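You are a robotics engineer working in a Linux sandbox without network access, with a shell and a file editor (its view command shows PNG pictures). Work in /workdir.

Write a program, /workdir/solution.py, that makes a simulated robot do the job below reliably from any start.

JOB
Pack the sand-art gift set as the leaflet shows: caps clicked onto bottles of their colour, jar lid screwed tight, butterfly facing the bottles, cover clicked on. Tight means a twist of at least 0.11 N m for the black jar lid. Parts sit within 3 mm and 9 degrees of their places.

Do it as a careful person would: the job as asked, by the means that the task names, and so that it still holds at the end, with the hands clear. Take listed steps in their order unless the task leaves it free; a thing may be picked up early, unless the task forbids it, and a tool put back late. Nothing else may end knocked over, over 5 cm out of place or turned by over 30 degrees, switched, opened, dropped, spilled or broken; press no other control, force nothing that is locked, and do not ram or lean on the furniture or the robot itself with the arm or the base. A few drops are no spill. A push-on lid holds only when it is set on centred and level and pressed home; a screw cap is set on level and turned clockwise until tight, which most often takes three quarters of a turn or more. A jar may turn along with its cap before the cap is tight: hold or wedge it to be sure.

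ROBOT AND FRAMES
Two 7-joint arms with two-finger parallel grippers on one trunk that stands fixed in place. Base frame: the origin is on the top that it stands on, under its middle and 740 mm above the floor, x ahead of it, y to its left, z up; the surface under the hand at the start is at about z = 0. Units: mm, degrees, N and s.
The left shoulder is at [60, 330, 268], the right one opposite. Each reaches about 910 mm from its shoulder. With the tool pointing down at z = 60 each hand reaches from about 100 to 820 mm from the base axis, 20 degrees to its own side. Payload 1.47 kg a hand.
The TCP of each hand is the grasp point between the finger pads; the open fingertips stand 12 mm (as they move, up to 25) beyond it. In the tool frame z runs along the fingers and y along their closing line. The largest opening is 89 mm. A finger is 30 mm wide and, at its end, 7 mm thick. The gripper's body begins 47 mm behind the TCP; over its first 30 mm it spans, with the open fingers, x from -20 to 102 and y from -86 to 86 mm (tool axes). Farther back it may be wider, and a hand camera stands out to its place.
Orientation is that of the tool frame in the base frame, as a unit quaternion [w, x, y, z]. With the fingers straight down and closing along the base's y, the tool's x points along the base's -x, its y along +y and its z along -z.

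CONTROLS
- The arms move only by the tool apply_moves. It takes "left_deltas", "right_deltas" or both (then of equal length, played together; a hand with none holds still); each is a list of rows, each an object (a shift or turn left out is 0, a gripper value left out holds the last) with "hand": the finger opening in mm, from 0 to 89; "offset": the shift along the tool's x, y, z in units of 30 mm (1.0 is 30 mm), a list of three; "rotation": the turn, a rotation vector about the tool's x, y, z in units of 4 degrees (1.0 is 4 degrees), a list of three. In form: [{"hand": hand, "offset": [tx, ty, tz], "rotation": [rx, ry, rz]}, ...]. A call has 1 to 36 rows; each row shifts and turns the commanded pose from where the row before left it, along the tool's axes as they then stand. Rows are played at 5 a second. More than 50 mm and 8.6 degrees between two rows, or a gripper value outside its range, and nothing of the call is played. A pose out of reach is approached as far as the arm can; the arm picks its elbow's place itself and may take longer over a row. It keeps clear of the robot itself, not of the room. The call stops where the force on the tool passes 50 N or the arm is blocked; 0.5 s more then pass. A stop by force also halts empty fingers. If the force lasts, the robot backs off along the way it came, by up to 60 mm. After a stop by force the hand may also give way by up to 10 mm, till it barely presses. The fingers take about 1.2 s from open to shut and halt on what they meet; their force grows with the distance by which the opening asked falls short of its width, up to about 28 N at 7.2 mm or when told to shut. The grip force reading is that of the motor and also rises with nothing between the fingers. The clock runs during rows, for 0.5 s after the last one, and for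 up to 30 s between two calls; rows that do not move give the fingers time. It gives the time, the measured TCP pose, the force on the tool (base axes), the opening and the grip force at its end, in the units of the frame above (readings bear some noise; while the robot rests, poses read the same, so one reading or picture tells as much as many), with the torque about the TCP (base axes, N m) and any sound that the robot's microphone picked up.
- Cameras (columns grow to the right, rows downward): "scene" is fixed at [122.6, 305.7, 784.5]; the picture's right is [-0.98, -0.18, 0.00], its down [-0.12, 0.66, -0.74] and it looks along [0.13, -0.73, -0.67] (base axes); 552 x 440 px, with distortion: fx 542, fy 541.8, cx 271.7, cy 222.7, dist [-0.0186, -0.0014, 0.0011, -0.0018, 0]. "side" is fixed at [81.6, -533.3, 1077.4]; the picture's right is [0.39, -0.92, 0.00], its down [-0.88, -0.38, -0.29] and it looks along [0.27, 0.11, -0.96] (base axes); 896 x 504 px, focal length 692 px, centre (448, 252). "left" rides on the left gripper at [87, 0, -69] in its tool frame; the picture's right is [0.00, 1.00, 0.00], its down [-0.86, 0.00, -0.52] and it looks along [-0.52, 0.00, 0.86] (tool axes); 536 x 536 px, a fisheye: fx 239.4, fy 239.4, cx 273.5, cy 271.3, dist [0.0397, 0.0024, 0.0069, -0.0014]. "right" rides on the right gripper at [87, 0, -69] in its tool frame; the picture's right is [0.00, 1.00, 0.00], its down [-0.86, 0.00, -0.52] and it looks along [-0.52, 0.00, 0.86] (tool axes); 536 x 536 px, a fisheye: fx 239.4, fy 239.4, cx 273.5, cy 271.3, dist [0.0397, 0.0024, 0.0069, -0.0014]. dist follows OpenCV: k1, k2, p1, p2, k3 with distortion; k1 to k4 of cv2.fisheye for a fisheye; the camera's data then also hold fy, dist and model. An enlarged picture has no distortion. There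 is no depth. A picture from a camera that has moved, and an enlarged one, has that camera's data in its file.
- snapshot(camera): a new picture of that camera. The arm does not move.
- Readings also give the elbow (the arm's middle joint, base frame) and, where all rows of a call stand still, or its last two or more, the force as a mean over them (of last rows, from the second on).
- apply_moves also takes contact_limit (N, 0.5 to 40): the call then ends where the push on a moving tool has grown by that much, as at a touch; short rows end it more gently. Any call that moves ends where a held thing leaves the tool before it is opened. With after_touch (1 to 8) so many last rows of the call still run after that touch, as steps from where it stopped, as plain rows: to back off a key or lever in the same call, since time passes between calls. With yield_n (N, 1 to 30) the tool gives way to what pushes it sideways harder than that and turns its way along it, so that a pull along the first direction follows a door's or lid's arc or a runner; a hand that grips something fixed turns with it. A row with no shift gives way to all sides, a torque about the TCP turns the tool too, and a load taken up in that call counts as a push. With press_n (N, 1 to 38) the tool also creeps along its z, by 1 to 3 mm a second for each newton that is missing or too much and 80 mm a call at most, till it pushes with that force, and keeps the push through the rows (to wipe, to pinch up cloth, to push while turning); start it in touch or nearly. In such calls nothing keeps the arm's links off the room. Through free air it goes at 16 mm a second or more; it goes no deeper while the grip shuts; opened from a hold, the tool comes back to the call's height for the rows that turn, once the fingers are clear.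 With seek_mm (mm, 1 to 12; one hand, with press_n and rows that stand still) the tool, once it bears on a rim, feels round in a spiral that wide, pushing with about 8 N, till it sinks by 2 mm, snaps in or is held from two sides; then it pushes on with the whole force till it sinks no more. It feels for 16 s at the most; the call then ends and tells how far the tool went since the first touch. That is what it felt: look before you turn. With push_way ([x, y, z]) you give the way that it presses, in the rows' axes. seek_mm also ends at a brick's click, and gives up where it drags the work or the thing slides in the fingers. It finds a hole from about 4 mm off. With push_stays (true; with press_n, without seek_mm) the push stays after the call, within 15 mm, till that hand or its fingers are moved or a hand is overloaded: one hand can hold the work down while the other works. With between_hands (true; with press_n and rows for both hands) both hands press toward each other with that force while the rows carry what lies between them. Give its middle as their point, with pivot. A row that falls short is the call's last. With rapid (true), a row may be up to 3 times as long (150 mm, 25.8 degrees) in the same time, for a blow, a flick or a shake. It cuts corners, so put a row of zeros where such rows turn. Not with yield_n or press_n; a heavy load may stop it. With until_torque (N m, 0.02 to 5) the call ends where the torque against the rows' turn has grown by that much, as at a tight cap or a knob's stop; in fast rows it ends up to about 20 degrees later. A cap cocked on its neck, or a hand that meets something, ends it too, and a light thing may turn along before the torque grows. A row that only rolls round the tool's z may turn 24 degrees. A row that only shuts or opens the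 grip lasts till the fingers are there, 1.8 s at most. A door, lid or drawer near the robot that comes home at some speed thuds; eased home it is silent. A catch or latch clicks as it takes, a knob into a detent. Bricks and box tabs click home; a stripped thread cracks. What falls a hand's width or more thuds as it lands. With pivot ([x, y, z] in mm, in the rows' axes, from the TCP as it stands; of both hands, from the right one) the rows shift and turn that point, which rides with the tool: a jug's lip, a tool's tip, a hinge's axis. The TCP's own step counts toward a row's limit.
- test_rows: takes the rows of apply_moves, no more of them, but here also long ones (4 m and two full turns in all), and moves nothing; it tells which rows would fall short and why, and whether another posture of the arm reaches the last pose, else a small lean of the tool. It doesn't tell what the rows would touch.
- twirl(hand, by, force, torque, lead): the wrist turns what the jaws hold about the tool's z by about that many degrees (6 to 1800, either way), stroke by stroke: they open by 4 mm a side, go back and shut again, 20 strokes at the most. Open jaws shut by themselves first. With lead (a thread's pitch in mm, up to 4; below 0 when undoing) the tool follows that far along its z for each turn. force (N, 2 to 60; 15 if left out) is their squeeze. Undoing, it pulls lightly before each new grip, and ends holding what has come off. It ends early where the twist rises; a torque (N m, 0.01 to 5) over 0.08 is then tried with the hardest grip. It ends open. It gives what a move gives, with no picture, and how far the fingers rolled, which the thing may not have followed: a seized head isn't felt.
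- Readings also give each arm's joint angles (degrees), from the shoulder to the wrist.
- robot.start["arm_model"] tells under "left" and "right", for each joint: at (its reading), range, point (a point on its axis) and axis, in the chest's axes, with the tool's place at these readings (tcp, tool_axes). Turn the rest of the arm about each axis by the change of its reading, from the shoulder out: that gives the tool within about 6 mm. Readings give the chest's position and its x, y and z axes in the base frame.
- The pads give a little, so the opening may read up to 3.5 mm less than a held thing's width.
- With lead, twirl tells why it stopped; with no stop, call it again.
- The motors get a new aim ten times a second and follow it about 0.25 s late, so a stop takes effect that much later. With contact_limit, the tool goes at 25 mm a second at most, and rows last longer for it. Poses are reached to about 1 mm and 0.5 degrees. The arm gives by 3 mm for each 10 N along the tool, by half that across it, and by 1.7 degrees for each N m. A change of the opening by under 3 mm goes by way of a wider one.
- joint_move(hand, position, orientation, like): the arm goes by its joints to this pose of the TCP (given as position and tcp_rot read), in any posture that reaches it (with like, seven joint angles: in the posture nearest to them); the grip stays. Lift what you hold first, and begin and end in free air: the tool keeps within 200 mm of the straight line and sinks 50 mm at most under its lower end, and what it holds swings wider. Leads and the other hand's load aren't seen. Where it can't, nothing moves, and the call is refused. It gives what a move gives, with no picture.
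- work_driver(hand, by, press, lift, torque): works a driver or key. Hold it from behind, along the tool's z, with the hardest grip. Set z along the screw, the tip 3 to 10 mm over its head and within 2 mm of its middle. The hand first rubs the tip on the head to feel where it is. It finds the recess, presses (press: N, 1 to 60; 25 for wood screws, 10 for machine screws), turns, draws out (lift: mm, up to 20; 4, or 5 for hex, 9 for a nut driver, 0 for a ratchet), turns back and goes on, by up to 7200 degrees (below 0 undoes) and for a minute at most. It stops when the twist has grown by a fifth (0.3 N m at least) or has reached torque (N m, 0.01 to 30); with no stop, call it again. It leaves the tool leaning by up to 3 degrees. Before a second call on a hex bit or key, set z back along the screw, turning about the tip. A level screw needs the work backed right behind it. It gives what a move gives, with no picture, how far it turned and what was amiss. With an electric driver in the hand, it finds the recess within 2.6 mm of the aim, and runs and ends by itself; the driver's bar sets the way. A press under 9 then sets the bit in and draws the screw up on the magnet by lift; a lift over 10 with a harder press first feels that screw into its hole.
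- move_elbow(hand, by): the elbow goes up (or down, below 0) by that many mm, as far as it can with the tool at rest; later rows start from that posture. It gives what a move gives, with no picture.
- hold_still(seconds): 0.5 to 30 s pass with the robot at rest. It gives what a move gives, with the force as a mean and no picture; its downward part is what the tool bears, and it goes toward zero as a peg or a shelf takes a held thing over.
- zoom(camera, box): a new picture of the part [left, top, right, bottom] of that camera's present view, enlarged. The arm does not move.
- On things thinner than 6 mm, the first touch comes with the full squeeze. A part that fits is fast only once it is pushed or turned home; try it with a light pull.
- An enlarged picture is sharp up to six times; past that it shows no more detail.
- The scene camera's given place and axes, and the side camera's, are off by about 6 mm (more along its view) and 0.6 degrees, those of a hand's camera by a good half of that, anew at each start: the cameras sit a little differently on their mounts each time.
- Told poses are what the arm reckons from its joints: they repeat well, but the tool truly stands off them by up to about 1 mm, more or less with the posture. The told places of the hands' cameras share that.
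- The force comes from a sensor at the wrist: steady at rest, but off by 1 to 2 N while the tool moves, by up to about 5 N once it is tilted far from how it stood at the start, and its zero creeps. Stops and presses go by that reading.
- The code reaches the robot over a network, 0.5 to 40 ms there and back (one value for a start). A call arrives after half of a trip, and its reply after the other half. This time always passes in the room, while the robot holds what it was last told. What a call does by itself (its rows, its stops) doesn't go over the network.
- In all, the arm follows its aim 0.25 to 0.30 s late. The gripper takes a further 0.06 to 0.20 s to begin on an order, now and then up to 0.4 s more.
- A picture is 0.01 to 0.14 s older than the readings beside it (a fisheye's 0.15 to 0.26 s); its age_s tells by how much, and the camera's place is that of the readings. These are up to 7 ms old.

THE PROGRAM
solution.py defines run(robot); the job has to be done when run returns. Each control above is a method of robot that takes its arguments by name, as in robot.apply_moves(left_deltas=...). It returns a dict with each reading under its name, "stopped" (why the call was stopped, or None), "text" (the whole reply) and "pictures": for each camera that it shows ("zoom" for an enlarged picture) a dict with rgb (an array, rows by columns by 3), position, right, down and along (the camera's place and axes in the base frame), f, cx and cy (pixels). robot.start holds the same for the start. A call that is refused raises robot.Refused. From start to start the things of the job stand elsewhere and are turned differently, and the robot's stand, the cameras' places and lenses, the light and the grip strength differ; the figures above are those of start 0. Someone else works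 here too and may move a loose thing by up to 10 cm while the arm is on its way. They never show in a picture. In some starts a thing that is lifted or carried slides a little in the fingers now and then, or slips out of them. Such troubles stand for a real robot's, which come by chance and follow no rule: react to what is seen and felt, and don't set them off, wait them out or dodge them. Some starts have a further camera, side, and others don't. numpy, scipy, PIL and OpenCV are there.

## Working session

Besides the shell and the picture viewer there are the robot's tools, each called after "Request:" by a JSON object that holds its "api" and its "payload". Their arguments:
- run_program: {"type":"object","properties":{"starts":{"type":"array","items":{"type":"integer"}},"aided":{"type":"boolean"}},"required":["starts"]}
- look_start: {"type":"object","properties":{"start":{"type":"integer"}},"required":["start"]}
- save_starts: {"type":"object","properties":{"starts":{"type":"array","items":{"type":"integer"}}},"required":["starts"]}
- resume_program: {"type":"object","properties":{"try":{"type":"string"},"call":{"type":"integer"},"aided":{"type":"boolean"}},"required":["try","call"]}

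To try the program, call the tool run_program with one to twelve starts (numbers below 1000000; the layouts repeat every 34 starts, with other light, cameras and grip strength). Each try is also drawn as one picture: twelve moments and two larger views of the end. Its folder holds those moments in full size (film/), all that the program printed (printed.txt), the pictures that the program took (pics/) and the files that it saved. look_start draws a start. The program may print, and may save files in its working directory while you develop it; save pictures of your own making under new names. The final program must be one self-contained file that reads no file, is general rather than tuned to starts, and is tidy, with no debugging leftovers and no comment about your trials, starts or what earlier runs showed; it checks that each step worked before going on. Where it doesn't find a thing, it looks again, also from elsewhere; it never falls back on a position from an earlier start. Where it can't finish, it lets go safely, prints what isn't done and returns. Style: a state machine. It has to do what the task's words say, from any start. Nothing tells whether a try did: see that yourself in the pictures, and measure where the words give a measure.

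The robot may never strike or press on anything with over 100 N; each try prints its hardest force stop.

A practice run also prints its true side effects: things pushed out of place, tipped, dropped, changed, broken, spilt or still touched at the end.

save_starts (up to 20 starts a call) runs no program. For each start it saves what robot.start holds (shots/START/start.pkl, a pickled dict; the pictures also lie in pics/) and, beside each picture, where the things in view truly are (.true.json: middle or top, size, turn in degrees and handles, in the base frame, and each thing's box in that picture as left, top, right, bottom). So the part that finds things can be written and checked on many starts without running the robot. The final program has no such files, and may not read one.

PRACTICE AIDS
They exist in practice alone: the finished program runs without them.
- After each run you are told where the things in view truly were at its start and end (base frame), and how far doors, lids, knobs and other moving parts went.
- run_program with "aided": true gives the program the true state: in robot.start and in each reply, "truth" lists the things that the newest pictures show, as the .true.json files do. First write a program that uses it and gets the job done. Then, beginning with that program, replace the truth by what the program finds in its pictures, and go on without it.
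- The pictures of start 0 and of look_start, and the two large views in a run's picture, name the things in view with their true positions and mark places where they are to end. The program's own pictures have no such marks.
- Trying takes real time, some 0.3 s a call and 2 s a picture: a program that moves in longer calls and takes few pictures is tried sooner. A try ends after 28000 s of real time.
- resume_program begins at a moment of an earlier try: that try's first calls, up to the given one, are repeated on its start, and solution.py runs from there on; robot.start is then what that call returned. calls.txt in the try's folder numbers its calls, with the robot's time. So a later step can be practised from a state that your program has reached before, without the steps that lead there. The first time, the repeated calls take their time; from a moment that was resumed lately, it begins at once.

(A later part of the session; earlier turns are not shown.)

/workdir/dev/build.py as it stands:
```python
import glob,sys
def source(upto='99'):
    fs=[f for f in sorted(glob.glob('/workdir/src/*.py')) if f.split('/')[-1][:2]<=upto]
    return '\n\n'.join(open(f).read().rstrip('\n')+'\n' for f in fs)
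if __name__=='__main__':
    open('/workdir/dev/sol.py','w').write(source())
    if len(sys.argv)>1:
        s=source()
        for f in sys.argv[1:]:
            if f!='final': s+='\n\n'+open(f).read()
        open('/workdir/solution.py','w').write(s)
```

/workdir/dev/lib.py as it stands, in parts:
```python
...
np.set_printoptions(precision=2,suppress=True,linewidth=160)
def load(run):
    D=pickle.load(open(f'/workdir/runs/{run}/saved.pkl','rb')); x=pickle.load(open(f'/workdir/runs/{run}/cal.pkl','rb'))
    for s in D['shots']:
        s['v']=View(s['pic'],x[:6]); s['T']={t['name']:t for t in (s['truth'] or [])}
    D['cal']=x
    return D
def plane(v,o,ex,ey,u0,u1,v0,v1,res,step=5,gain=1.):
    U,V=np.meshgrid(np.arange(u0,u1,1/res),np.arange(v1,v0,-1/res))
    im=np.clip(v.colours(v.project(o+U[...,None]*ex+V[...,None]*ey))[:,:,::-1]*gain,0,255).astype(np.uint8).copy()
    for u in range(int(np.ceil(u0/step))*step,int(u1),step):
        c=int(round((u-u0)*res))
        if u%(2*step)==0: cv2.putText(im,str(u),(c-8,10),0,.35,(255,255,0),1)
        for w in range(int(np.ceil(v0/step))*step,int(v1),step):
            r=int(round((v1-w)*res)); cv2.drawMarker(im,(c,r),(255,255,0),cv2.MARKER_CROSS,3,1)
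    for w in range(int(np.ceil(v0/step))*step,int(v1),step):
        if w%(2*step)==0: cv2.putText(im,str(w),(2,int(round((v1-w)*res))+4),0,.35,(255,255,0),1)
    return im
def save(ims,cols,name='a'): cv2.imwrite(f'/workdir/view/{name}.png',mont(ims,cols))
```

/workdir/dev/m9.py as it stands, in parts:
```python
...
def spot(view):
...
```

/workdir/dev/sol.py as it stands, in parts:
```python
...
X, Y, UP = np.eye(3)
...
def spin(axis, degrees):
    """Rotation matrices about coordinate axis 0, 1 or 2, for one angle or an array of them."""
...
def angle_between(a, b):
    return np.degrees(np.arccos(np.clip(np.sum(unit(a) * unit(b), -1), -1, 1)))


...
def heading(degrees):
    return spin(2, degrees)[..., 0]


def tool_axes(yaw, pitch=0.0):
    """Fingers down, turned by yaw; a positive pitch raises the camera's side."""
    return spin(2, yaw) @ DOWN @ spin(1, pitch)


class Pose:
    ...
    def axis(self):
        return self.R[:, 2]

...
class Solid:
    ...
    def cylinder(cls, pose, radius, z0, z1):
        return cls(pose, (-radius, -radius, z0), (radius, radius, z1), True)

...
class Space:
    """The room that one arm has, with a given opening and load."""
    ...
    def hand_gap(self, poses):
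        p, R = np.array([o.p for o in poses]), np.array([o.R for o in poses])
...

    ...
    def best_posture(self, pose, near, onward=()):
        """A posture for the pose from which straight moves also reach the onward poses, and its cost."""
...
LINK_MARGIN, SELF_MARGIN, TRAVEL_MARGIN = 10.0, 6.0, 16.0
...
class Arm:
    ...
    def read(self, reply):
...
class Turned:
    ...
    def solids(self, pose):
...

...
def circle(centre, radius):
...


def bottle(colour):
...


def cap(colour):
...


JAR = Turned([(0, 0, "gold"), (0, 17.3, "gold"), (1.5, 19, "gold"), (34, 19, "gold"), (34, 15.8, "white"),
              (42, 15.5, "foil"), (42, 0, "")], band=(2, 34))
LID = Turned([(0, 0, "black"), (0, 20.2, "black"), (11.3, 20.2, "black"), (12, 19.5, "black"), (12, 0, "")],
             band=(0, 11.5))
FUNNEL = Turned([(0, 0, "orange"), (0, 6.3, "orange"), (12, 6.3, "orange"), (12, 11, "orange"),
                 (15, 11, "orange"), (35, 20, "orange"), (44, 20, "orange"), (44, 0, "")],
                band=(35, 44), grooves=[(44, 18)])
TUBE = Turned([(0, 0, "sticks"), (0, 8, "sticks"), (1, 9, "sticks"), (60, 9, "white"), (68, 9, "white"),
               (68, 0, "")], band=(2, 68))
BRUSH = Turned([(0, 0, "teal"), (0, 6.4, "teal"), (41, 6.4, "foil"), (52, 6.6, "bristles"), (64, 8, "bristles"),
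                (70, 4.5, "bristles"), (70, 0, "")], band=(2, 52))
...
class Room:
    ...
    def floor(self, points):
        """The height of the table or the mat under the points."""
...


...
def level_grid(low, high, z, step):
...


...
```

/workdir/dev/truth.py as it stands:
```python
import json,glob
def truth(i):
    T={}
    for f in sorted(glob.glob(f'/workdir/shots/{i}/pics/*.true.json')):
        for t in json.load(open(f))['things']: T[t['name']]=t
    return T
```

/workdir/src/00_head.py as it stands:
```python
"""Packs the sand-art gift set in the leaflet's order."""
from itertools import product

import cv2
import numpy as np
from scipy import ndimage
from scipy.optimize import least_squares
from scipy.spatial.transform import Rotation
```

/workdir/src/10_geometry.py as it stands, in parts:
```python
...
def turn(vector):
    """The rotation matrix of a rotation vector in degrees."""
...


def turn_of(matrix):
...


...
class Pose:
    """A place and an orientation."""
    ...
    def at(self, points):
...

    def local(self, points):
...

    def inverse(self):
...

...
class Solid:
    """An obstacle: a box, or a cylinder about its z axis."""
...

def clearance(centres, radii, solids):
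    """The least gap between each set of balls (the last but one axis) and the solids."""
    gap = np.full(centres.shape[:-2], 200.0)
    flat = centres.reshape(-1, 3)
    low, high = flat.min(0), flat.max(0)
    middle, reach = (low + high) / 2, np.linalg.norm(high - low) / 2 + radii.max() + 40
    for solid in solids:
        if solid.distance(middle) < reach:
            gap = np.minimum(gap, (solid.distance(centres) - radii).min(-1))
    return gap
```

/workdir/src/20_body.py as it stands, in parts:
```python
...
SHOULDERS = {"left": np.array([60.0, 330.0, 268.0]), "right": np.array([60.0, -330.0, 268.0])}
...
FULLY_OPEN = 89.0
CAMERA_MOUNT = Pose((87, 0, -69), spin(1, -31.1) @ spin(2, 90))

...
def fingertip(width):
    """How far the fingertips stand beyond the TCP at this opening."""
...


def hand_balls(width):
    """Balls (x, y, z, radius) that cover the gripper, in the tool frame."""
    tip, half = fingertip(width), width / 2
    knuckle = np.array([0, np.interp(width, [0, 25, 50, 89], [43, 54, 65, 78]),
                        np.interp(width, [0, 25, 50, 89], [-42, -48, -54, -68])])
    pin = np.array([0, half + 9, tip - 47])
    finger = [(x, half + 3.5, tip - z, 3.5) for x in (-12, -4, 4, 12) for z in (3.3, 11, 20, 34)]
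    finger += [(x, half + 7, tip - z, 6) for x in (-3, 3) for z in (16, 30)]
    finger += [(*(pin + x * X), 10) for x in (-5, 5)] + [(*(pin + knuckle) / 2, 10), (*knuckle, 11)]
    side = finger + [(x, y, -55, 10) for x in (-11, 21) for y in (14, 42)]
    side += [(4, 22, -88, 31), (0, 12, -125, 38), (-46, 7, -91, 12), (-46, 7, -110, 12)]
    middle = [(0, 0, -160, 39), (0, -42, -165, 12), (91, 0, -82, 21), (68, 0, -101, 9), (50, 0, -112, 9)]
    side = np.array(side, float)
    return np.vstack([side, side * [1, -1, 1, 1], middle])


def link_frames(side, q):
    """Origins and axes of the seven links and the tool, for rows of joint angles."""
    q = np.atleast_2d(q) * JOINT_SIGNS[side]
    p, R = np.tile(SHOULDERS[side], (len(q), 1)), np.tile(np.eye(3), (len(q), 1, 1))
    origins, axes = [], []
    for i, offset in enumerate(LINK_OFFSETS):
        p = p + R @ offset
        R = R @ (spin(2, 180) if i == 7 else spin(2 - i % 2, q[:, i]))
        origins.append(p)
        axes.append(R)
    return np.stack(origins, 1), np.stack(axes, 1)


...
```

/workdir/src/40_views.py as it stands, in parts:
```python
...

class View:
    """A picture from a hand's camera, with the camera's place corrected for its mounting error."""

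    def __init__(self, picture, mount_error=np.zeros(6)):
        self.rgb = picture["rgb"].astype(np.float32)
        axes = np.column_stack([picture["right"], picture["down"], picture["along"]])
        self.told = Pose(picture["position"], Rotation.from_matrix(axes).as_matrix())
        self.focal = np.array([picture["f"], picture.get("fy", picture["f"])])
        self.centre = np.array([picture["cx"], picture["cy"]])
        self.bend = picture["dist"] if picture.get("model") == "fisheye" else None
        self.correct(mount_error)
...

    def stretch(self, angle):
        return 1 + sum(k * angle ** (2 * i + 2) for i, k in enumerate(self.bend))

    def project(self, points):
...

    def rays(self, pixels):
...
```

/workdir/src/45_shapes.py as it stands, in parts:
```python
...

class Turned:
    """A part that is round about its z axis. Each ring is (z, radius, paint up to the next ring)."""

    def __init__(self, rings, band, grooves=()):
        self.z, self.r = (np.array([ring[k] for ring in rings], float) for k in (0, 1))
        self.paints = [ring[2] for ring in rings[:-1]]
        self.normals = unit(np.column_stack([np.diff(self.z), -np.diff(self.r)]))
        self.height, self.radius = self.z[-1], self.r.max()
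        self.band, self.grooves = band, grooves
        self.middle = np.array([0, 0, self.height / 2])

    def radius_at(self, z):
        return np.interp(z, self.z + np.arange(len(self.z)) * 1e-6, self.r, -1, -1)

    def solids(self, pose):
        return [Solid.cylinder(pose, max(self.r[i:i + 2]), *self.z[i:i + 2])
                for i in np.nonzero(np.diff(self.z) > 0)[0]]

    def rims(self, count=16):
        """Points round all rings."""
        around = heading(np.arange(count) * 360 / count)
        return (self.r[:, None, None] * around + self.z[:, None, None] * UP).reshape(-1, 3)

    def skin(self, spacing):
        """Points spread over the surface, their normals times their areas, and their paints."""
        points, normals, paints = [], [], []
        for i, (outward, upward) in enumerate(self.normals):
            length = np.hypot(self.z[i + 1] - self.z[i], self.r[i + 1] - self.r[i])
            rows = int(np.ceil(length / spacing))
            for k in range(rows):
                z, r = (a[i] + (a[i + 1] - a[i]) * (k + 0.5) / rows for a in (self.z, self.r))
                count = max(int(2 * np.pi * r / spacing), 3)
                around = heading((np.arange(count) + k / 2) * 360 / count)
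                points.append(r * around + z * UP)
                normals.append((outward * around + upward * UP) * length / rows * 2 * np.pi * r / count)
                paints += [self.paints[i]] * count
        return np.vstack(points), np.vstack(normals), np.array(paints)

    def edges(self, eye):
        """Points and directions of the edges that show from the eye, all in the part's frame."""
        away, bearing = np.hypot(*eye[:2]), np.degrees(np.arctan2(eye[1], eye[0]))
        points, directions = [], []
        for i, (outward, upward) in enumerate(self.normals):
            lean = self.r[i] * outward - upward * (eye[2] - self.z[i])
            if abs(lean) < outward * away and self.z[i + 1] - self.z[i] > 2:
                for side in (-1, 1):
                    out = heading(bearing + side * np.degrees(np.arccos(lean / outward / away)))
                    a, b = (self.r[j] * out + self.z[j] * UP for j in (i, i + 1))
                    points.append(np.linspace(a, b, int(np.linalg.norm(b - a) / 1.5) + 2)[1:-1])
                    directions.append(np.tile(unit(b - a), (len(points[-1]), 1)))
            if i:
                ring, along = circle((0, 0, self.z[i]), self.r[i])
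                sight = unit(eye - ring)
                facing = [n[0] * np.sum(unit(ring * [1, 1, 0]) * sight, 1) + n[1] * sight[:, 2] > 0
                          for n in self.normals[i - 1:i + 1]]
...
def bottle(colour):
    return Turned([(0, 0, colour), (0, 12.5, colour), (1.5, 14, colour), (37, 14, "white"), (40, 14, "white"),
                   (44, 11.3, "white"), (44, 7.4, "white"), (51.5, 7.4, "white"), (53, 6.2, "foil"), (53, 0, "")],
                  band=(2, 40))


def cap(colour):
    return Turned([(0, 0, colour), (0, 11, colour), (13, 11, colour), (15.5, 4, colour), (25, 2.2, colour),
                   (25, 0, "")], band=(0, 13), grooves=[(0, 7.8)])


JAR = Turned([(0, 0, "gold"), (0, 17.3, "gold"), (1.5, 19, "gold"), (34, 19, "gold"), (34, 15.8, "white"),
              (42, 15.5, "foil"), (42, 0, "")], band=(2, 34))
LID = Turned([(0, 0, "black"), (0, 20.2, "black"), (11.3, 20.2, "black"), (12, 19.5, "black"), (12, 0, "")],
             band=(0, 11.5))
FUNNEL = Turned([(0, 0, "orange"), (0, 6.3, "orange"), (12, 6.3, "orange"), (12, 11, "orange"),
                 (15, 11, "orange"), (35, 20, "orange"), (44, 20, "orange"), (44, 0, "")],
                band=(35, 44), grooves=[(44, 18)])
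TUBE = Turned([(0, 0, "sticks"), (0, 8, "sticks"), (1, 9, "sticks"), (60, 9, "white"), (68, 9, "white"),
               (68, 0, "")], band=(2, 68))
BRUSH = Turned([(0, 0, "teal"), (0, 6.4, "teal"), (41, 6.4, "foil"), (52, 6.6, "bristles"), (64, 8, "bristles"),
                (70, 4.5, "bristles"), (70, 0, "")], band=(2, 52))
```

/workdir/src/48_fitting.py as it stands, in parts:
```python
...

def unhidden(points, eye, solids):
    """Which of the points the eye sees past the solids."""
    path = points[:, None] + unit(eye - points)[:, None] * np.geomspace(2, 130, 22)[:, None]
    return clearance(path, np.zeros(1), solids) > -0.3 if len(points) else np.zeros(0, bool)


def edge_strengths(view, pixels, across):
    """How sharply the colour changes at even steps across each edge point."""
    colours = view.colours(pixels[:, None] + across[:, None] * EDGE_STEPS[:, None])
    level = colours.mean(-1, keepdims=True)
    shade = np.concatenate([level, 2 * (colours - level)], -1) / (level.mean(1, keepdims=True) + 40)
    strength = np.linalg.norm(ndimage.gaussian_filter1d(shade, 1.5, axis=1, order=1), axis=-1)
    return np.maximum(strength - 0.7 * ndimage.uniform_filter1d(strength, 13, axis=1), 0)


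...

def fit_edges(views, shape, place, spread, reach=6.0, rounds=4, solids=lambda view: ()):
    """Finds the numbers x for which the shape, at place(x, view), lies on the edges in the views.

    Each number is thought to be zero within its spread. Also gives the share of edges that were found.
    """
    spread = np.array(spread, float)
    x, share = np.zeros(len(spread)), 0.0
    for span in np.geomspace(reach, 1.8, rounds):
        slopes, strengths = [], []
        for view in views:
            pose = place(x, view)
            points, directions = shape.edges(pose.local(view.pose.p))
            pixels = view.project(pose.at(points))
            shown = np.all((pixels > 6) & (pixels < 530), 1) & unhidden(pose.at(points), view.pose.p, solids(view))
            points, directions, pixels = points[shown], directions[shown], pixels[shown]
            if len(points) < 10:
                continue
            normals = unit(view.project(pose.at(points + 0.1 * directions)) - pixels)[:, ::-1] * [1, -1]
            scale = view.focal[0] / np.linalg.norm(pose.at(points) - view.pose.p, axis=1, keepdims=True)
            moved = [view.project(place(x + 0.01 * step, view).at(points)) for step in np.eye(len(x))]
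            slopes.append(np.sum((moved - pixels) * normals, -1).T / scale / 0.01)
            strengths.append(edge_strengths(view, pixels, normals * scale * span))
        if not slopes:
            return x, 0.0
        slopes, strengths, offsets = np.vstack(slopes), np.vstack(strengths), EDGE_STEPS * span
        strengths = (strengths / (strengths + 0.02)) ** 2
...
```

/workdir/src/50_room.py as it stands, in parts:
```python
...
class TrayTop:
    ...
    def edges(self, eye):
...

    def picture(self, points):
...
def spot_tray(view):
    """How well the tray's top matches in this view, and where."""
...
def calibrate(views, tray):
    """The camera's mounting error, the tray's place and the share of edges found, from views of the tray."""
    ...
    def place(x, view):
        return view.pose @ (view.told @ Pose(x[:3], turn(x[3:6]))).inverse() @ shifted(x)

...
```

```bash
cd /workdir && python3 - <<'E'
import re
s=open('src/40_views.py').read()
a=s.index('    """A picture from'); b=s.index('    def stretch')
s=s[:a]+'''    """A picture from a hand's camera. Its place follows from the tool's and the mounting error."""

    def __init__(self, picture, position, width, mount_error):
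        self.rgb = picture["rgb"].astype(np.float32)
        axes = np.column_stack([picture["right"], picture["down"], picture["along"]])
        self.tool = Pose(position, Rotation.from_matrix(axes).as_matrix() @ CAMERA_MOUNT.R.T)
        self.pose = camera_on(self.tool, mount_error)
        self.hand = hand_solids(self.tool, width)
        self.focal = np.array([picture["f"], picture.get("fy", picture["f"])])
        self.centre = np.array([picture["cx"], picture["cy"]])
        self.bend = picture["dist"] if picture.get("model") == "fisheye" else None

    def sees(self, points, solids=()):
        """Which points lie in the picture, hidden neither by the hand nor by the solids."""
        pixels = self.project(points)
        inside = np.all((pixels > 4) & (pixels < len(self.rgb) - 4), -1)
        if self.bend is not None:
            inside &= np.linalg.norm(pixels - self.centre, axis=-1) < IMAGE_CIRCLE
        return inside & in_sight(self.pose.p, points, [*self.hand, *solids])

'''+s[b:]
s=s.replace('\n\nclass View:','''
IMAGE_CIRCLE = 270


def camera_on(tool, mount_error):
    return tool @ CAMERA_MOUNT @ Pose(mount_error[:3], turn(mount_error[3:]))


def in_sight(eye, points, solids):
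    clear = np.ones(np.shape(points)[:-1], bool)
    for solid in solids:
        clear &= ~solid.hides(eye, points)
    return clear


class View:''',1)
open('src/40_views.py','w').write(s)
s=open('src/10_geometry.py').read()
s=s.replace('''

def clearance(''','''
    def hides(self, eye, points):
        """For which points the line of sight from the eye passes through the solid."""
        start = self.pose.local(eye)
        way = self.pose.local(points) - start + 1e-9
        ends = np.stack([(-self.half - start) / way, (self.half - start) / way])
        enter, leave = ends.min(0).max(-1), ends.max(0).min(-1)
        if self.is_round:
            a, b = np.sum(way[..., :2] ** 2, -1), way[..., :2] @ start[:2]
            root = np.sqrt(np.maximum(b * b - a * (start[:2] @ start[:2] - self.half[0] ** 2), 0))
            enter, leave = np.maximum(enter, (-b - root) / a), np.minimum(leave, (-b + root) / a)
        return (enter < leave) & (leave > 0) & (enter < 0.995)


def clearance(''',1)
open('src/10_geometry.py','w').write(s)
s=open('src/20_body.py').read()
s=s.replace('Pose((87, 0, -69)','Pose((86.7, 0, -69.3)')
s=s.replace('''def link_frames(''','''def hand_solids(tool, width):
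    """Boxes that cover what the hand's camera sees of the hand."""
    tip, half = fingertip(width), width / 2
    boxes = [((-20, -95, -140), (36, 95, -44))]
    for side in (-1, 1):
        for x, y0, y1, z0, z1 in ((17, half - 1, half + 9, tip - 44, tip + 2),
                                  (11, half, half + 16, tip - 44, tip - 8),
                                  (17, max(half - 20, 0), half + 45, -50, tip - 38)):
            boxes.append(((-x, min(side * y0, side * y1), z0), (x, max(side * y0, side * y1), z1)))
    return [Solid(tool, *box) for box in boxes]


def link_frames(''',1)
open('src/20_body.py','w').write(s)
s=open('src/48_fitting.py').read()
a=s.index('def unhidden'); b=s.index('def edge_strengths'); s=s[:a]+s[b:]
s=s.replace('solids=lambda view: ()','solids=()')
s=s.replace('''            pixels = view.project(pose.at(points))
            shown = np.all((pixels > 6) & (pixels < 530), 1) & unhidden(pose.at(points), view.pose.p, solids(view))
            points, directions, pixels = points[shown], directions[shown], pixels[shown]
            if len(points) < 10:
                continue
''','''            shown = view.sees(pose.at(points), solids)
            points, directions = points[shown], directions[shown]
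            if len(points) < 10:
                continue
            pixels = view.project(pose.at(points))
''')
open('src/48_fitting.py','w').write(s)
s=open('src/50_room.py').read()
s=s.replace("(view.told @ Pose(x[:3], turn(x[3:6]))).inverse()","camera_on(view.tool, x[:6]).inverse()")
open('src/50_room.py','w').write(s)
s=open('dev/lib.py').read()
a=s.index('def load'); b=s.index('def plane')
s=s[:a]+'''def load(run):
    D=pickle.load(open(f'/workdir/runs/{run}/saved.pkl','rb'))
    for s in D['shots']:
        s['v']=View(s['pic'],s['p'],s['width'],np.zeros(6)); s['T']={t['name']:t for t in (s['truth'] or [])}
    vs=[s['v'] for s in D['shots'] if s['tag']=='tray']; e,tray,_=calibrate(vs,spot_tray(vs[0])[1])
    e,tray,_=calibrate(vs+[s['v'] for s in D['shots'] if s['tag']=='survey' and s['v'].bend is not None],tray)
    for s in D['shots']: s['v'].pose=camera_on(s['v'].tool,e)
    D['e'],D['pose']=e,tray
    return D
def shape_of(n):
    c=n.split()[0]
    return bottle(c) if 'bottle' in n else cap(c) if 'cap' in n else LID if 'lid' in n else JAR if 'jar' in n else FUNNEL if 'funnel' in n else TUBE if 'tube' in n else BRUSH
def draw(v,shape,pose,im=None,solids=(),r=16):
    im=v.rgb[:,:,::-1].astype(np.uint8).copy() if im is None else im
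    pts=pose.at(shape.edges(pose.local(v.pose.p))[0])
    for u in v.project(pts[v.sees(pts,solids)]): cv2.circle(im,tuple((u*16).round().astype(int)),r,(255,255,0),-1,cv2.LINE_AA,4)
    return im
'''+s[b:]
open('dev/lib.py','w').write(s)
E
python3 dev/build.py; cd dev; cat > m11.py <<'E'
from lib import *
import time
for run in('012_start28','012_start4','012_start13','012_start10'):
    D=load(run); print(run,D['e'],D['pose'].p-D['tray']+[154,-250,0],turn_of(D['pose'].R))
    for idx in([12,13,14],[12,0,2,4,8,10],[12,13,0,2,4,8,10],[12,13,14,1,3,5,9]):
        e,tray,share=calibrate([D['shots'][i]['v'] for i in idx],D['pose']+[2,2,0]); print('   ',e,tray.p-D['pose'].p,turn_of(tray.R)[2].round(2),round(share,2))
    S=D['shots'][15:]; out=[]
    for n in dict.fromkeys(s['tag'] for s in S):
        ss=[s for s in S if s['tag']==n]; t=ss[0]['T'][n]; sh=shape_of(n); vs=[s['v'] for s in ss]
        if t['tilt']>5: continue
        c=np.array(t['centre'],float); c[2]=12.2 if c[2]-sh.height/2>6 else 0
        out.append(np.concatenate([fit_edges(w,sh,lambda x,v:Pose(c+x),[5,5,1.])[0] for w in(vs,vs[:1],vs[1:])]))
    print(np.array(out))
v=D['shots'][0]['v']; g=np.stack(np.meshgrid(np.arange(536.),np.arange(536.)),-1); ims=[]
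for v in(D['shots'][0]['v'],D['shots'][13]['v'],View(pickle.load(open('/workdir/shots/3/start.pkl','rb'))['pictures']['right'],[0,0,0],89,np.zeros(6))):
    m=v.sees(v.pose.p+v.rays(g)*400); im=v.rgb[:,:,::-1].astype(np.uint8).copy(); im[~m,2]=160; ims.append(im)
save(ims,3)
E
python3 m11.py
```

```text
012_start28 [-0.65  2.2   2.2   0.23  0.17 -0.17] [ 144.75 -257.92    0.95] [0.   0.   0.02]
    [-0.46  1.96  2.6   0.24  0.05  0.03] [-0.04  0.04 -0.34] -0.21 1.0
    [-0.36  2.17  2.44  0.26  0.16 -0.17] [-0.08 -0.17 -0.22] 0.01 0.94
    [-0.73  2.3   1.96  0.23  0.19 -0.17] [-0.01  0.06  0.25] 0.03 0.94
    [-0.47  2.08  2.81  0.31  0.12 -0.21] [-0.01  0.   -0.59] 0.05 1.0
[[-0.43 -0.45  0.31 -0.35 -0.6  -0.22 -0.45 -0.38  0.27]
 [-0.11 -0.24  0.99  0.21 -0.21  0.67 -0.45 -0.05  0.78]
 [-0.19 -0.13  1.22  0.05 -0.17  0.45 -0.32  0.2   0.76]
 [-0.43  0.33  0.4  -0.66 -0.24 -1.31  0.65  0.49 -0.27]
 [-0.12  0.16  0.82 -0.4   0.    1.76 -1.2   0.97 -0.16]
 [-0.1  -0.01  0.95 -0.39 -0.07  0.77  0.11  0.45  1.19]
 [ 0.02 -0.03  1.48  0.07 -0.23  0.55 -0.26 -0.02  1.24]]
012_start4 [ 2.61  1.45 -5.63  0.17 -0.11  0.19] [ 144.88 -257.73    0.75] [0.   0.   0.06]
    [ 2.21  1.41 -5.22  0.22  0.07 -0.09] [ 0.05 -0.04 -0.22] 0.41 1.0
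    [ 3.58  0.96 -4.3   0.25 -0.21  0.21] [-0.07 -0.67 -1.5 ] 0.0 0.84
    [ 2.73  1.43 -5.38  0.19 -0.13  0.2 ] [ 0.03 -0.09 -0.3 ] 0.04 0.86
    [ 2.85  1.18 -4.95  0.23 -0.18  0.17] [-0.04 -0.01 -0.71] 0.07 0.99
[[ 0.35  0.09  0.83  0.31  0.29  0.17  0.22 -0.04  0.71]
 [-0.36  0.15  0.51 -0.36  0.14  0.71 -0.36  0.36  0.62]
 [-0.37  0.7   1.26 -0.34  0.47  0.86  0.25  0.93  0.77]
 [ 0.05  0.14  0.45  0.58  0.33 -0.92 -0.87  0.17 -0.18]
 [ 0.32  0.4   0.51  0.31  0.44  1.73  1.66  0.07 -0.52]
 [-0.02  0.39  0.73  0.1   0.63  0.28  0.36  0.12  1.01]]
012_start13 [-1.62 -1.54  4.86 -0.2   0.34  0.03] [ 145.37 -257.15    0.14] [0.   0.   0.09]
    [-0.44 -1.4   4.02 -0.33 -0.06  0.14] [-0.01  0.04  1.14] -0.2 1.0
    [-1.68 -1.57  5.62 -0.14  0.36  0.04] [-0.18 -0.18 -0.62] 0.08 0.98
    [-1.79 -1.66  5.28 -0.18  0.37  0.04] [-0.1  -0.09 -0.44] 0.07 0.98
    [-1.33 -1.86  5.45 -0.16  0.25 -0.02] [-0.04  0.02 -0.71] 0.08 1.0
[[-0.13  0.65  0.36 -0.02  0.09 -0.73  0.23  0.95 -0.28]
 [ 0.54  0.02 -0.05  0.34 -0.16 -0.01  0.95  0.07 -0.27]
 [ 0.5   0.43 -0.05  0.78  0.84 -1.49 -0.35  0.5  -0.55]
 [ 0.46  0.71  0.6   0.61  0.69  1.06  0.89 -0.77 -0.5 ]
 [ 0.7   0.56  0.05  0.76  0.73  0.18  0.79  0.33  0.11]
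 [ 0.96  0.15  0.22  0.97  0.18  0.23  0.16 -0.03  0.92]]
012_start10 [-0.43 -1.31 -4.35  0.05 -0.01 -0.13] [ 144.59 -257.93    0.68] [0.   0.   0.02]
    [-0.51 -1.32 -4.06  0.11 -0.   -0.12] [-0.03 -0.01 -0.27] 0.01 1.0
    [ 0.23 -1.24 -3.56  0.16 -0.08 -0.15] [ 0.01 -0.35 -0.66] 0.01 0.88
    [-0.15 -1.23 -4.07  0.11 -0.05 -0.14] [ 0.1  -0.11 -0.25] 0.02 0.89
    [-0.09 -1.28 -3.85  0.15 -0.11 -0.17] [-0.01  0.   -0.43] 0.02 0.99
[[-0.18 -0.33  0.25 -0.31 -0.37 -0.01 -0.15  0.34  0.63]
 [ 0.17  0.66  1.61 -0.37  0.58  0.17  0.41  0.57  1.64]
 [-0.22  0.16  0.33 -0.74 -0.03 -1.3   0.81 -0.31 -0.42]
 [ 0.16 -0.01  0.58  0.13 -0.04  1.78  1.4  -0.82 -0.56]
 [-0.43  0.23  0.72 -0.38  0.12  0.69 -0.58  0.26  0.76]
 [ 0.36  0.53  1.5  -0.14  0.54  0.26 -0.04 -0.37  0.67]]
```

View /workdir/view/a.png

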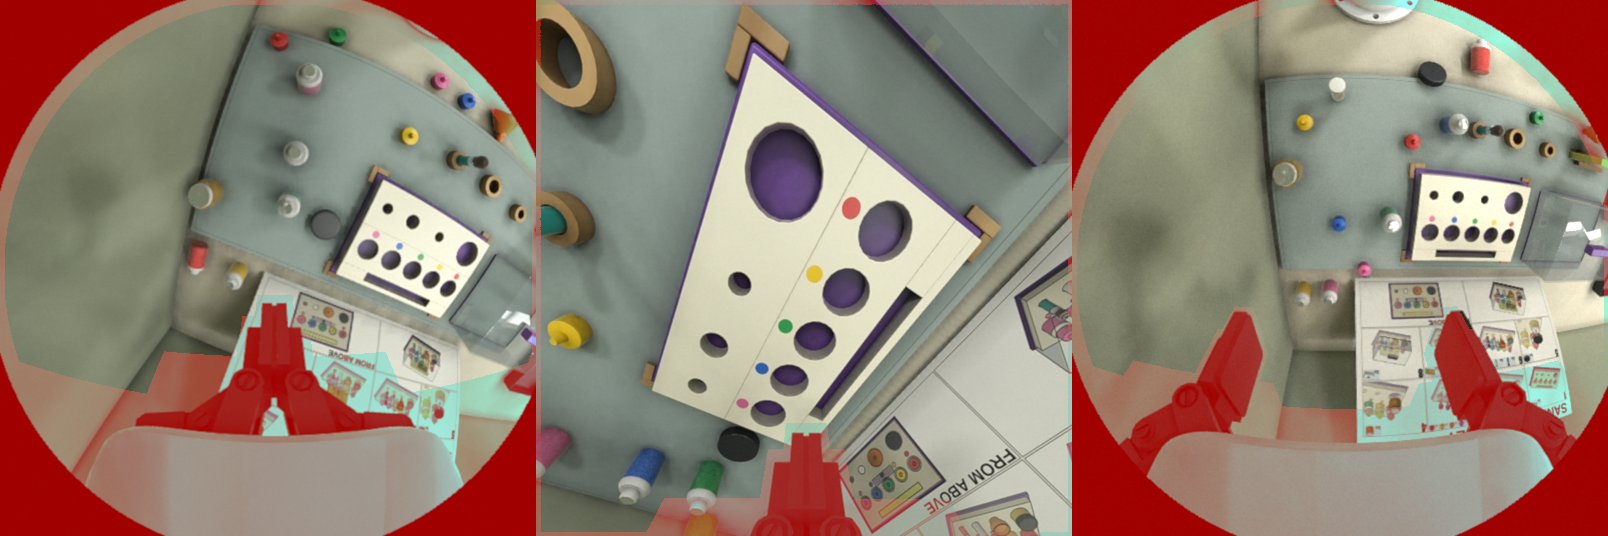

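```bash
cd /workdir && python3 - <<'E'
s=open('src/20_body.py').read()
s=s.replace('''    finger += [(x, half + 7, tip - z, 6)''','''    finger += [(x, half + y, tip - 0.3, 0.3) for x in (-14.7, 14.7) for y in (0.3, 6.7)]
    finger += [(x, half + 7, tip - z, 6)''')
open('src/20_body.py','w').write(s)
s=open('src/00_head.py').read()
s=s.replace("from itertools import product","from collections import namedtuple\nfrom functools import cached_property\nfrom itertools import product")
open('src/00_head.py','w').write(s)
s=open('src/45_shapes.py').read()
s=s.replace('''

class Turned:''','''
Hold = namedtuple("Hold", "pose width cost")  # the part's pose in the tool frame, and the fingers' opening


class Turned:''',1)
s=s.replace('''    def __init__(self, rings, band, grooves=()):''','''    spins = np.arange(0, 360, 15)

    def __init__(self, rings, band, rests, grooves=(), lean=0):''')
s=s.replace('''        self.band, self.grooves = band, grooves
''','''        self.band, self.rests, self.grooves, self.lean = band, rests, grooves, lean
''')
s=s.replace('''    """A part that is round about its z axis. Each ring is (z, radius, paint up to the next ring)."""
''','''    """A part that is round about its z axis.

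    Each ring is (z, radius, paint up to the next ring). The fingers take it within the band. It can
    rest at the tilts in rests, and it rights itself when it is let go leaning by up to lean degrees.
    """
''')
a=s.index('    def solids'); b=s.index('    def rims')
s=s[:a]+'''    def solids(self, pose):
        if pose.tilt < 10:
            return [Solid.cylinder(pose, self.radius, 0, self.height)]
        return [Solid.cylinder(pose, max(self.r[i:i + 2]), *self.z[i:i + 2])
                for i in np.nonzero(np.diff(self.z) > 0)[0]]

    def balls(self):
        zs = np.linspace(self.radius / 2, self.height - self.radius / 2, 5)
        return np.array([(0, 0, z, self.radius) for z in zs])

    @cached_property
    def holds(self):
        """The ways to hold it, the best first: by its side at any pitch, or by its two ends."""
        low, high = self.band
        width = 2 * self.radius_at((low + high) / 2)
        tip, zs, rims = fingertip(width), np.arange(0, self.height, 0.5) + 0.25, self.rims()
        in_band, wider = (zs > low) & (zs < high), 2 * self.radius_at(zs) > width + 1
        wanted, step = min(high - low - 1, 20), 1.5 if high - low < 20 else 3
        found = []
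        for pitch, across in product(range(-170, 181, 10), np.arange(-15, 15.1, step)):
            R = tool_axes(0, pitch)
            for along in np.arange(low - 21, high + 21, step):
                pose = Pose(np.array([across, 0, along]) - R[:, 2] * (tip - 6), R).inverse()
                x, _, z = pose.at(zs[:, None] * UP).T
                inset = np.minimum(15 - np.abs(x), tip - z)
                held = in_band & (inset > 2) & (z > tip - 38)
                outline = pose.at(rims)
                if (held.sum() < 8 or np.any(wider & (inset > -6))
                        or np.any((np.abs(outline[:, 0]) < 24) & (outline[:, 2] < tip - 42))):
                    continue
                cost = (40 * max(1 - held.sum() / 2 / wanted, 0) + 4 * max(7 - inset[held].max(), 0)
                        + 0.4 * abs(x[held].mean()) + 0.2 * abs(zs[held].mean() - self.height / 2))
                found.append(Hold(pose, width, cost))
        if 90 in self.rests and not wider.any():
            for side, across, depth in product((-1, 1), range(-9, 10, 3), (5, 8)):
                R = np.column_stack([side * Y, side * UP, X])
                place = self.middle + R @ (across, 0, depth - fingertip(self.height))
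                found.append(Hold(Pose(place, R).inverse(), self.height, 40 + abs(across) - depth))
        return sorted(found, key=lambda hold: hold.cost)

'''+s[b:]
s=s.replace("band=(2, 40))","band=(2, 40), rests=(0, 90), lean=8)")
s=s.replace("band=(0, 13), grooves=[(0, 7.8)])","band=(0, 13), rests=(0, 90, 127), grooves=[(0, 7.8)], lean=30)")
s=s.replace("band=(2, 34))","band=(2, 34), rests=(0, 90, 180), lean=15)")
s=s.replace("band=(0, 11.5))","band=(0, 11.5), rests=(0, 90, 180), lean=30)")
s=s.replace("band=(35, 44), grooves","band=(35, 44), rests=(0, 68, 180), grooves")
s=s.replace("band=(2, 68))","band=(2, 68), rests=(0, 90))")
s=s.replace("band=(2, 52))","band=(2, 52), rests=(0, 91))")
open('src/45_shapes.py','w').write(s)
E
cat > src/60_planner.py <<'E'
# ---------------------------------------------------------------- choosing how to take and put a part

SPARE_OPENING = 10.0
GROUND_GAP, SIDE_GAP = 1.2, 2.5
Station = namedtuple("Station", "part tool lift posture cost")  # the posture is that of the lifted tool
Move = namedtuple("Move", "hold take put cost")


def load_balls(shape, hold):
    balls = shape.balls()
    return np.column_stack([hold.at(balls[:, :3]), balls[:, 3]])


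class Site:
    """The poses in which a part may be taken or put, and what each would cost with a given hold."""

    def __init__(self, arm, shape, poses, grounds, solids, costs=0.0):
        self.arm, self.shape, self.poses, self.grounds, self.solids = arm, shape, poses, grounds, solids
        self.p, self.R = np.array([o.p for o in poses]), np.array([o.R for o in poses])
        self.costs, self.reach_costs = costs, {}

    def hand_costs(self, hold):
        """The cost of each pose for the hand alone; infinite where it has no room."""
        balls = hand_sweep(hold.width)
        points, radii = hold.pose.local(balls[:, :3]), balls[:, 3]
        lowest = self.p[:, 2] + np.min(points @ self.R[:, 2].T - radii[:, None], 0)
        tilt = np.degrees(np.arccos(np.clip(-self.R[:, 2] @ hold.pose.R[2], -1, 1)))
        costs, open_ = np.full(len(self.p), np.inf), (lowest > GROUND_GAP) & (tilt < 72)
        if open_.any():
            centres = self.p[open_, None] + points @ self.R[open_].transpose(0, 2, 1)
            below, beside = clearance(centres, radii, self.grounds), clearance(centres, radii, self.solids)
            cost = (3 * np.maximum(3 - below, 0) + 3 * np.maximum(8 - beside, 0)
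                    + 0.3 * tilt[open_] + 0.004 * tilt[open_] ** 2)
            costs[open_] = np.where((below > GROUND_GAP) & (beside > SIDE_GAP), cost, np.inf)
        return costs + self.costs

    def station(self, hold, i):
        """Where the arm stands to take or put the part in pose i."""
        tool = self.poses[i] @ hold.pose.inverse()
        solids = self.grounds + self.solids
        loaded = Space(self.arm.side, solids, hold.width + SPARE_OPENING, load_balls(self.shape, hold.pose))
        bare = Space(self.arm.side, solids + self.shape.solids(self.poses[i]), hold.width + SPARE_OPENING)
        lifts = np.arange(40.0, 165.0, 10.0)
        raised = [tool + lift * UP for lift in lifts]
        gaps = np.minimum(np.minimum(loaded.hand_gap(raised), bare.hand_gap(raised)), TRAVEL_MARGIN + 2)
        lift = lifts[np.argmax(gaps > gaps.max() - 1)]
        posture, cost = bare.best_posture(tool + lift * UP, READY[self.arm.side], [tool + lift / 2 * UP, tool])
        return Station(self.poses[i], tool, lift, posture, cost)

    def cheapest(self, hold, costs, bound):
        """The cost and the number of the best pose, the arm's posture counted in."""
        best = (bound, None)
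        for i in np.argsort(costs)[:24]:
            if costs[i] >= best[0]:
                break
            key = (i, *np.round(hold.pose.R.ravel(), 2), *np.round(hold.pose.p / 20))
            if key not in self.reach_costs:
                self.reach_costs[key] = self.station(hold, i).cost
            best = min(best, (costs[i] + self.reach_costs[key], i), key=lambda pair: pair[0])
        return best


READY = {side: np.array([0, -20, 0, 140, 0, 70, 0]) for side in SHOULDERS}


@lru_cache(maxsize=None)
def hand_sweep(width):
    """Balls that cover the hand both open for a part of this width and shut on it."""
    return np.unique(np.vstack([hand_balls(width), hand_balls(width + SPARE_OPENING)]), axis=0)


def best_move(holds, source, target):
    """The best way to take a part at one site and put it at another; None if there is none."""
    options = []
    for hold in holds:
        if len(options) > 60 and hold.cost > min(option[0] for option in options):
            break
        take = source.hand_costs(hold)
        if np.isfinite(take).any():
            put = target.hand_costs(hold)
            if np.isfinite(put).any():
                options.append((hold.cost + take.min() + put.min(), hold, take, put))
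    best = Move(None, None, None, np.inf)
    for least, hold, take, put in sorted(options, key=lambda option: option[0]):
        if least + 25 > best.cost:
            break
        take_cost, i = source.cheapest(hold, take, best.cost - hold.cost - put.min())
        put_cost, j = (np.inf, None) if i is None else target.cheapest(hold, put, best.cost - hold.cost - take_cost)
        if j is not None:
            stations = source.station(hold, i), target.station(hold, j)
            if all(station.posture is not None for station in stations):
                best = Move(hold, *stations, hold.cost + take_cost + put_cost)
    return best if best.hold else None


def upright_frame(axis):
    """The frame along this axis whose y is level."""
    return spin(2, np.degrees(np.arctan2(axis[1], axis[0]))) @ spin(1, angle_between(axis, UP))


def spun(shape, pose):
    """The poses that look the same as this one."""
    return [pose @ Pose((0, 0, 0), spin(2, angle)) for angle in shape.spins]


def resting(shape, spot, R):
    """The pose in which the shape, so turned, touches the ground with its middle over the spot."""
    drop = np.min(shape.rims() @ R[2])
    return Pose(spot - (R @ shape.middle) * [1, 1, 0] - drop * UP, R)


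def free_spots(room, solids, near, count=8):
    """Roomy places on the mat or the table, and a cost for each."""
    grid = room.tray.at(level_grid((-300, -270), (70, 340), 0, 15)).reshape(-1, 3)
    around = grid[:, None] + 34 * heading(np.arange(0, 360, 45))
    grid[:, 2] = room.floor(grid)
    level = np.ptp(room.floor(around), axis=1) == 0
    room_left = clearance(grid[:, None] + 10 * UP, np.zeros(1), solids)
    from_arm = np.linalg.norm((grid - SHOULDERS["right"])[:, :2], axis=1)
    cost = (0.8 * np.maximum(75 - room_left, 0) + 0.4 * np.maximum(230 - from_arm, 0)
            + 0.02 * np.linalg.norm(grid - near, axis=1))
    cost[~level | (room_left < 38)] = np.inf
    spots = []
    while len(spots) < count and np.isfinite(cost).any():
        spots.append((grid[np.argmin(cost)], cost.min()))
        cost[np.linalg.norm(grid - spots[-1][0], axis=1) < 45] = np.inf
    return spots
E
sed -i 's/from functools import cached_property/from functools import cached_property, lru_cache/' src/00_head.py
python3 dev/build.py; cd dev; cat > p1.py <<'E'
from lib import *
import time
for n,sh in(('bottle',bottle('red')),('cap',cap('red')),('jar',JAR),('lid',LID),('funnel',FUNNEL),('tube',TUBE),('brush',BRUSH)):
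    t=time.time(); print(n,len(sh.holds),round(time.time()-t,1),sh.holds[0].cost,sh.holds[-1].cost)
E
python3 p1.py; python3 - <<'E'
import sys; sys.path.insert(0,'/workdir/dev')
from truth import truth
for i in range(34):
    T=truth(i); c=T['butterfly card pack']['centre']
    print(i,len(T),[(n.split()[0]+n.split()[-1],t['centre'][0]-c[0]-145,t['centre'][1]-c[1]+257,t['centre'][2],t['yaw'],t['tilt']) for n,t in T.items() if t['tilt']>3])
E
```

```text
bottle 3934 0.3 0.0 57.3
cap 11289 0.6 1.1000000000000014 51.369238690715214
jar 3399 0.2 0.022832525195749874 56.81315067432331
lid 10534 0.6 0.0 48.1644767859533
funnel 7258 0.5 3.5 45.60257202404854
tube 6275 0.4 0.024871130596429463 59.199999999999996
brush 2886 0.3 0.41423198750759715 59.0
0 16 [('yellowbottle', 153.0, -278.0, 14.0, -97.0, 90)]
1 16 []
2 16 []
3 16 [('redbottle', -262.0, -13.0, 14.0, 89.0, 90), ('blacklid', -219.0, -88.0, 14.0, 52.0, 27)]
4 16 [('yellowbottle', -259.0, -256.0, 14.0, 83.0, 90), ('greenbottle', -244.0, -92.0, 14.0, 96.0, 90), ('redcap', 116.0, -314.0, 17.0, 78.0, 36)]
5 16 []
6 16 [('redbottle', -241.0, -221.0, 14.0, 98.0, 90), ('pinkbottle', -248.0, -273.0, 14.0, -89.0, 90)]
7 16 [('blacklid', -215.0, -221.0, 16.0, 87.0, 33)]
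8 16 []
9 16 [('sticktube', -244.0, 234.0, 9.0, 89.0, 90)]
10 16 [('redbottle', 141.0, -301.0, 14.0, 91.0, 90), ('orangefunnel', -232.0, 39.0, 14.0, 55.0, 68)]
11 16 [('pinkbottle', 148.0, -316.0, 14.0, 91.0, 90), ('bluecap', -230.0, -328.0, 11.0, 115.0, 90), ('blacklid', -216.0, -198.0, 16.0, 147.0, 31)]
12 16 [('pinkbottle', -261.0, -310.0, 14.0, 94.0, 90), ('greencap', -241.0, -111.0, 11.0, 95.0, 90)]
13 16 [('glitterjar', 153.0, -276.0, 19.0, -89.0, 90)]
14 16 [('bluebottle', -242.0, -248.0, 14.0, -93.0, 90)]
15 16 [('greenbottle', 143.0, -252.0, 14.0, -87.0, 90)]
16 16 [('bluecap', -226.0, -167.0, 16.0, 77.0, 35)]
17 16 [('redbottle', -253.0, -285.0, 14.0, -97.0, 90), ('orangefunnel', -232.0, 285.0, 14.0, 84.0, 68)]
18 16 [('orangefunnel', -223.0, -10.0, 14.0, -35.0, 67)]
19 16 [('orangefunnel', -244.0, 245.0, 14.0, 71.0, 67)]
20 16 []
21 16 []
22 16 [('redbottle', -236.0, -76.0, 14.0, 90.0, 90)]
23 16 []
24 16 []
25 16 []
26 16 []
27 16 [('greencap', -245.0, -265.0, 9.0, -57.0, 127)]
28 16 [('yellowbottle', -253.0, -127.0, 14.0, 90.0, 90), ('yellowcap', -229.0, 154.0, 11.0, -92.0, 90), ('bluecap', -248.0, -53.0, 9.0, 103.0, 127)]
29 16 []
30 16 [('blacklid', -214.0, -245.0, 16.0, 41.0, 35)]
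31 16 [('orangefunnel', -243.0, 157.0, 14.0, 95.0, 68)]
32 16 [('yellowbottle', 129.0, -312.0, 14.0, 97.0, 90), ('greencap', -247.0, 9.0, 9.0, 18.0, 127)]
33 16 [('blacklid', -215.0, -216.0, 16.0, -175.0, 33)]
```

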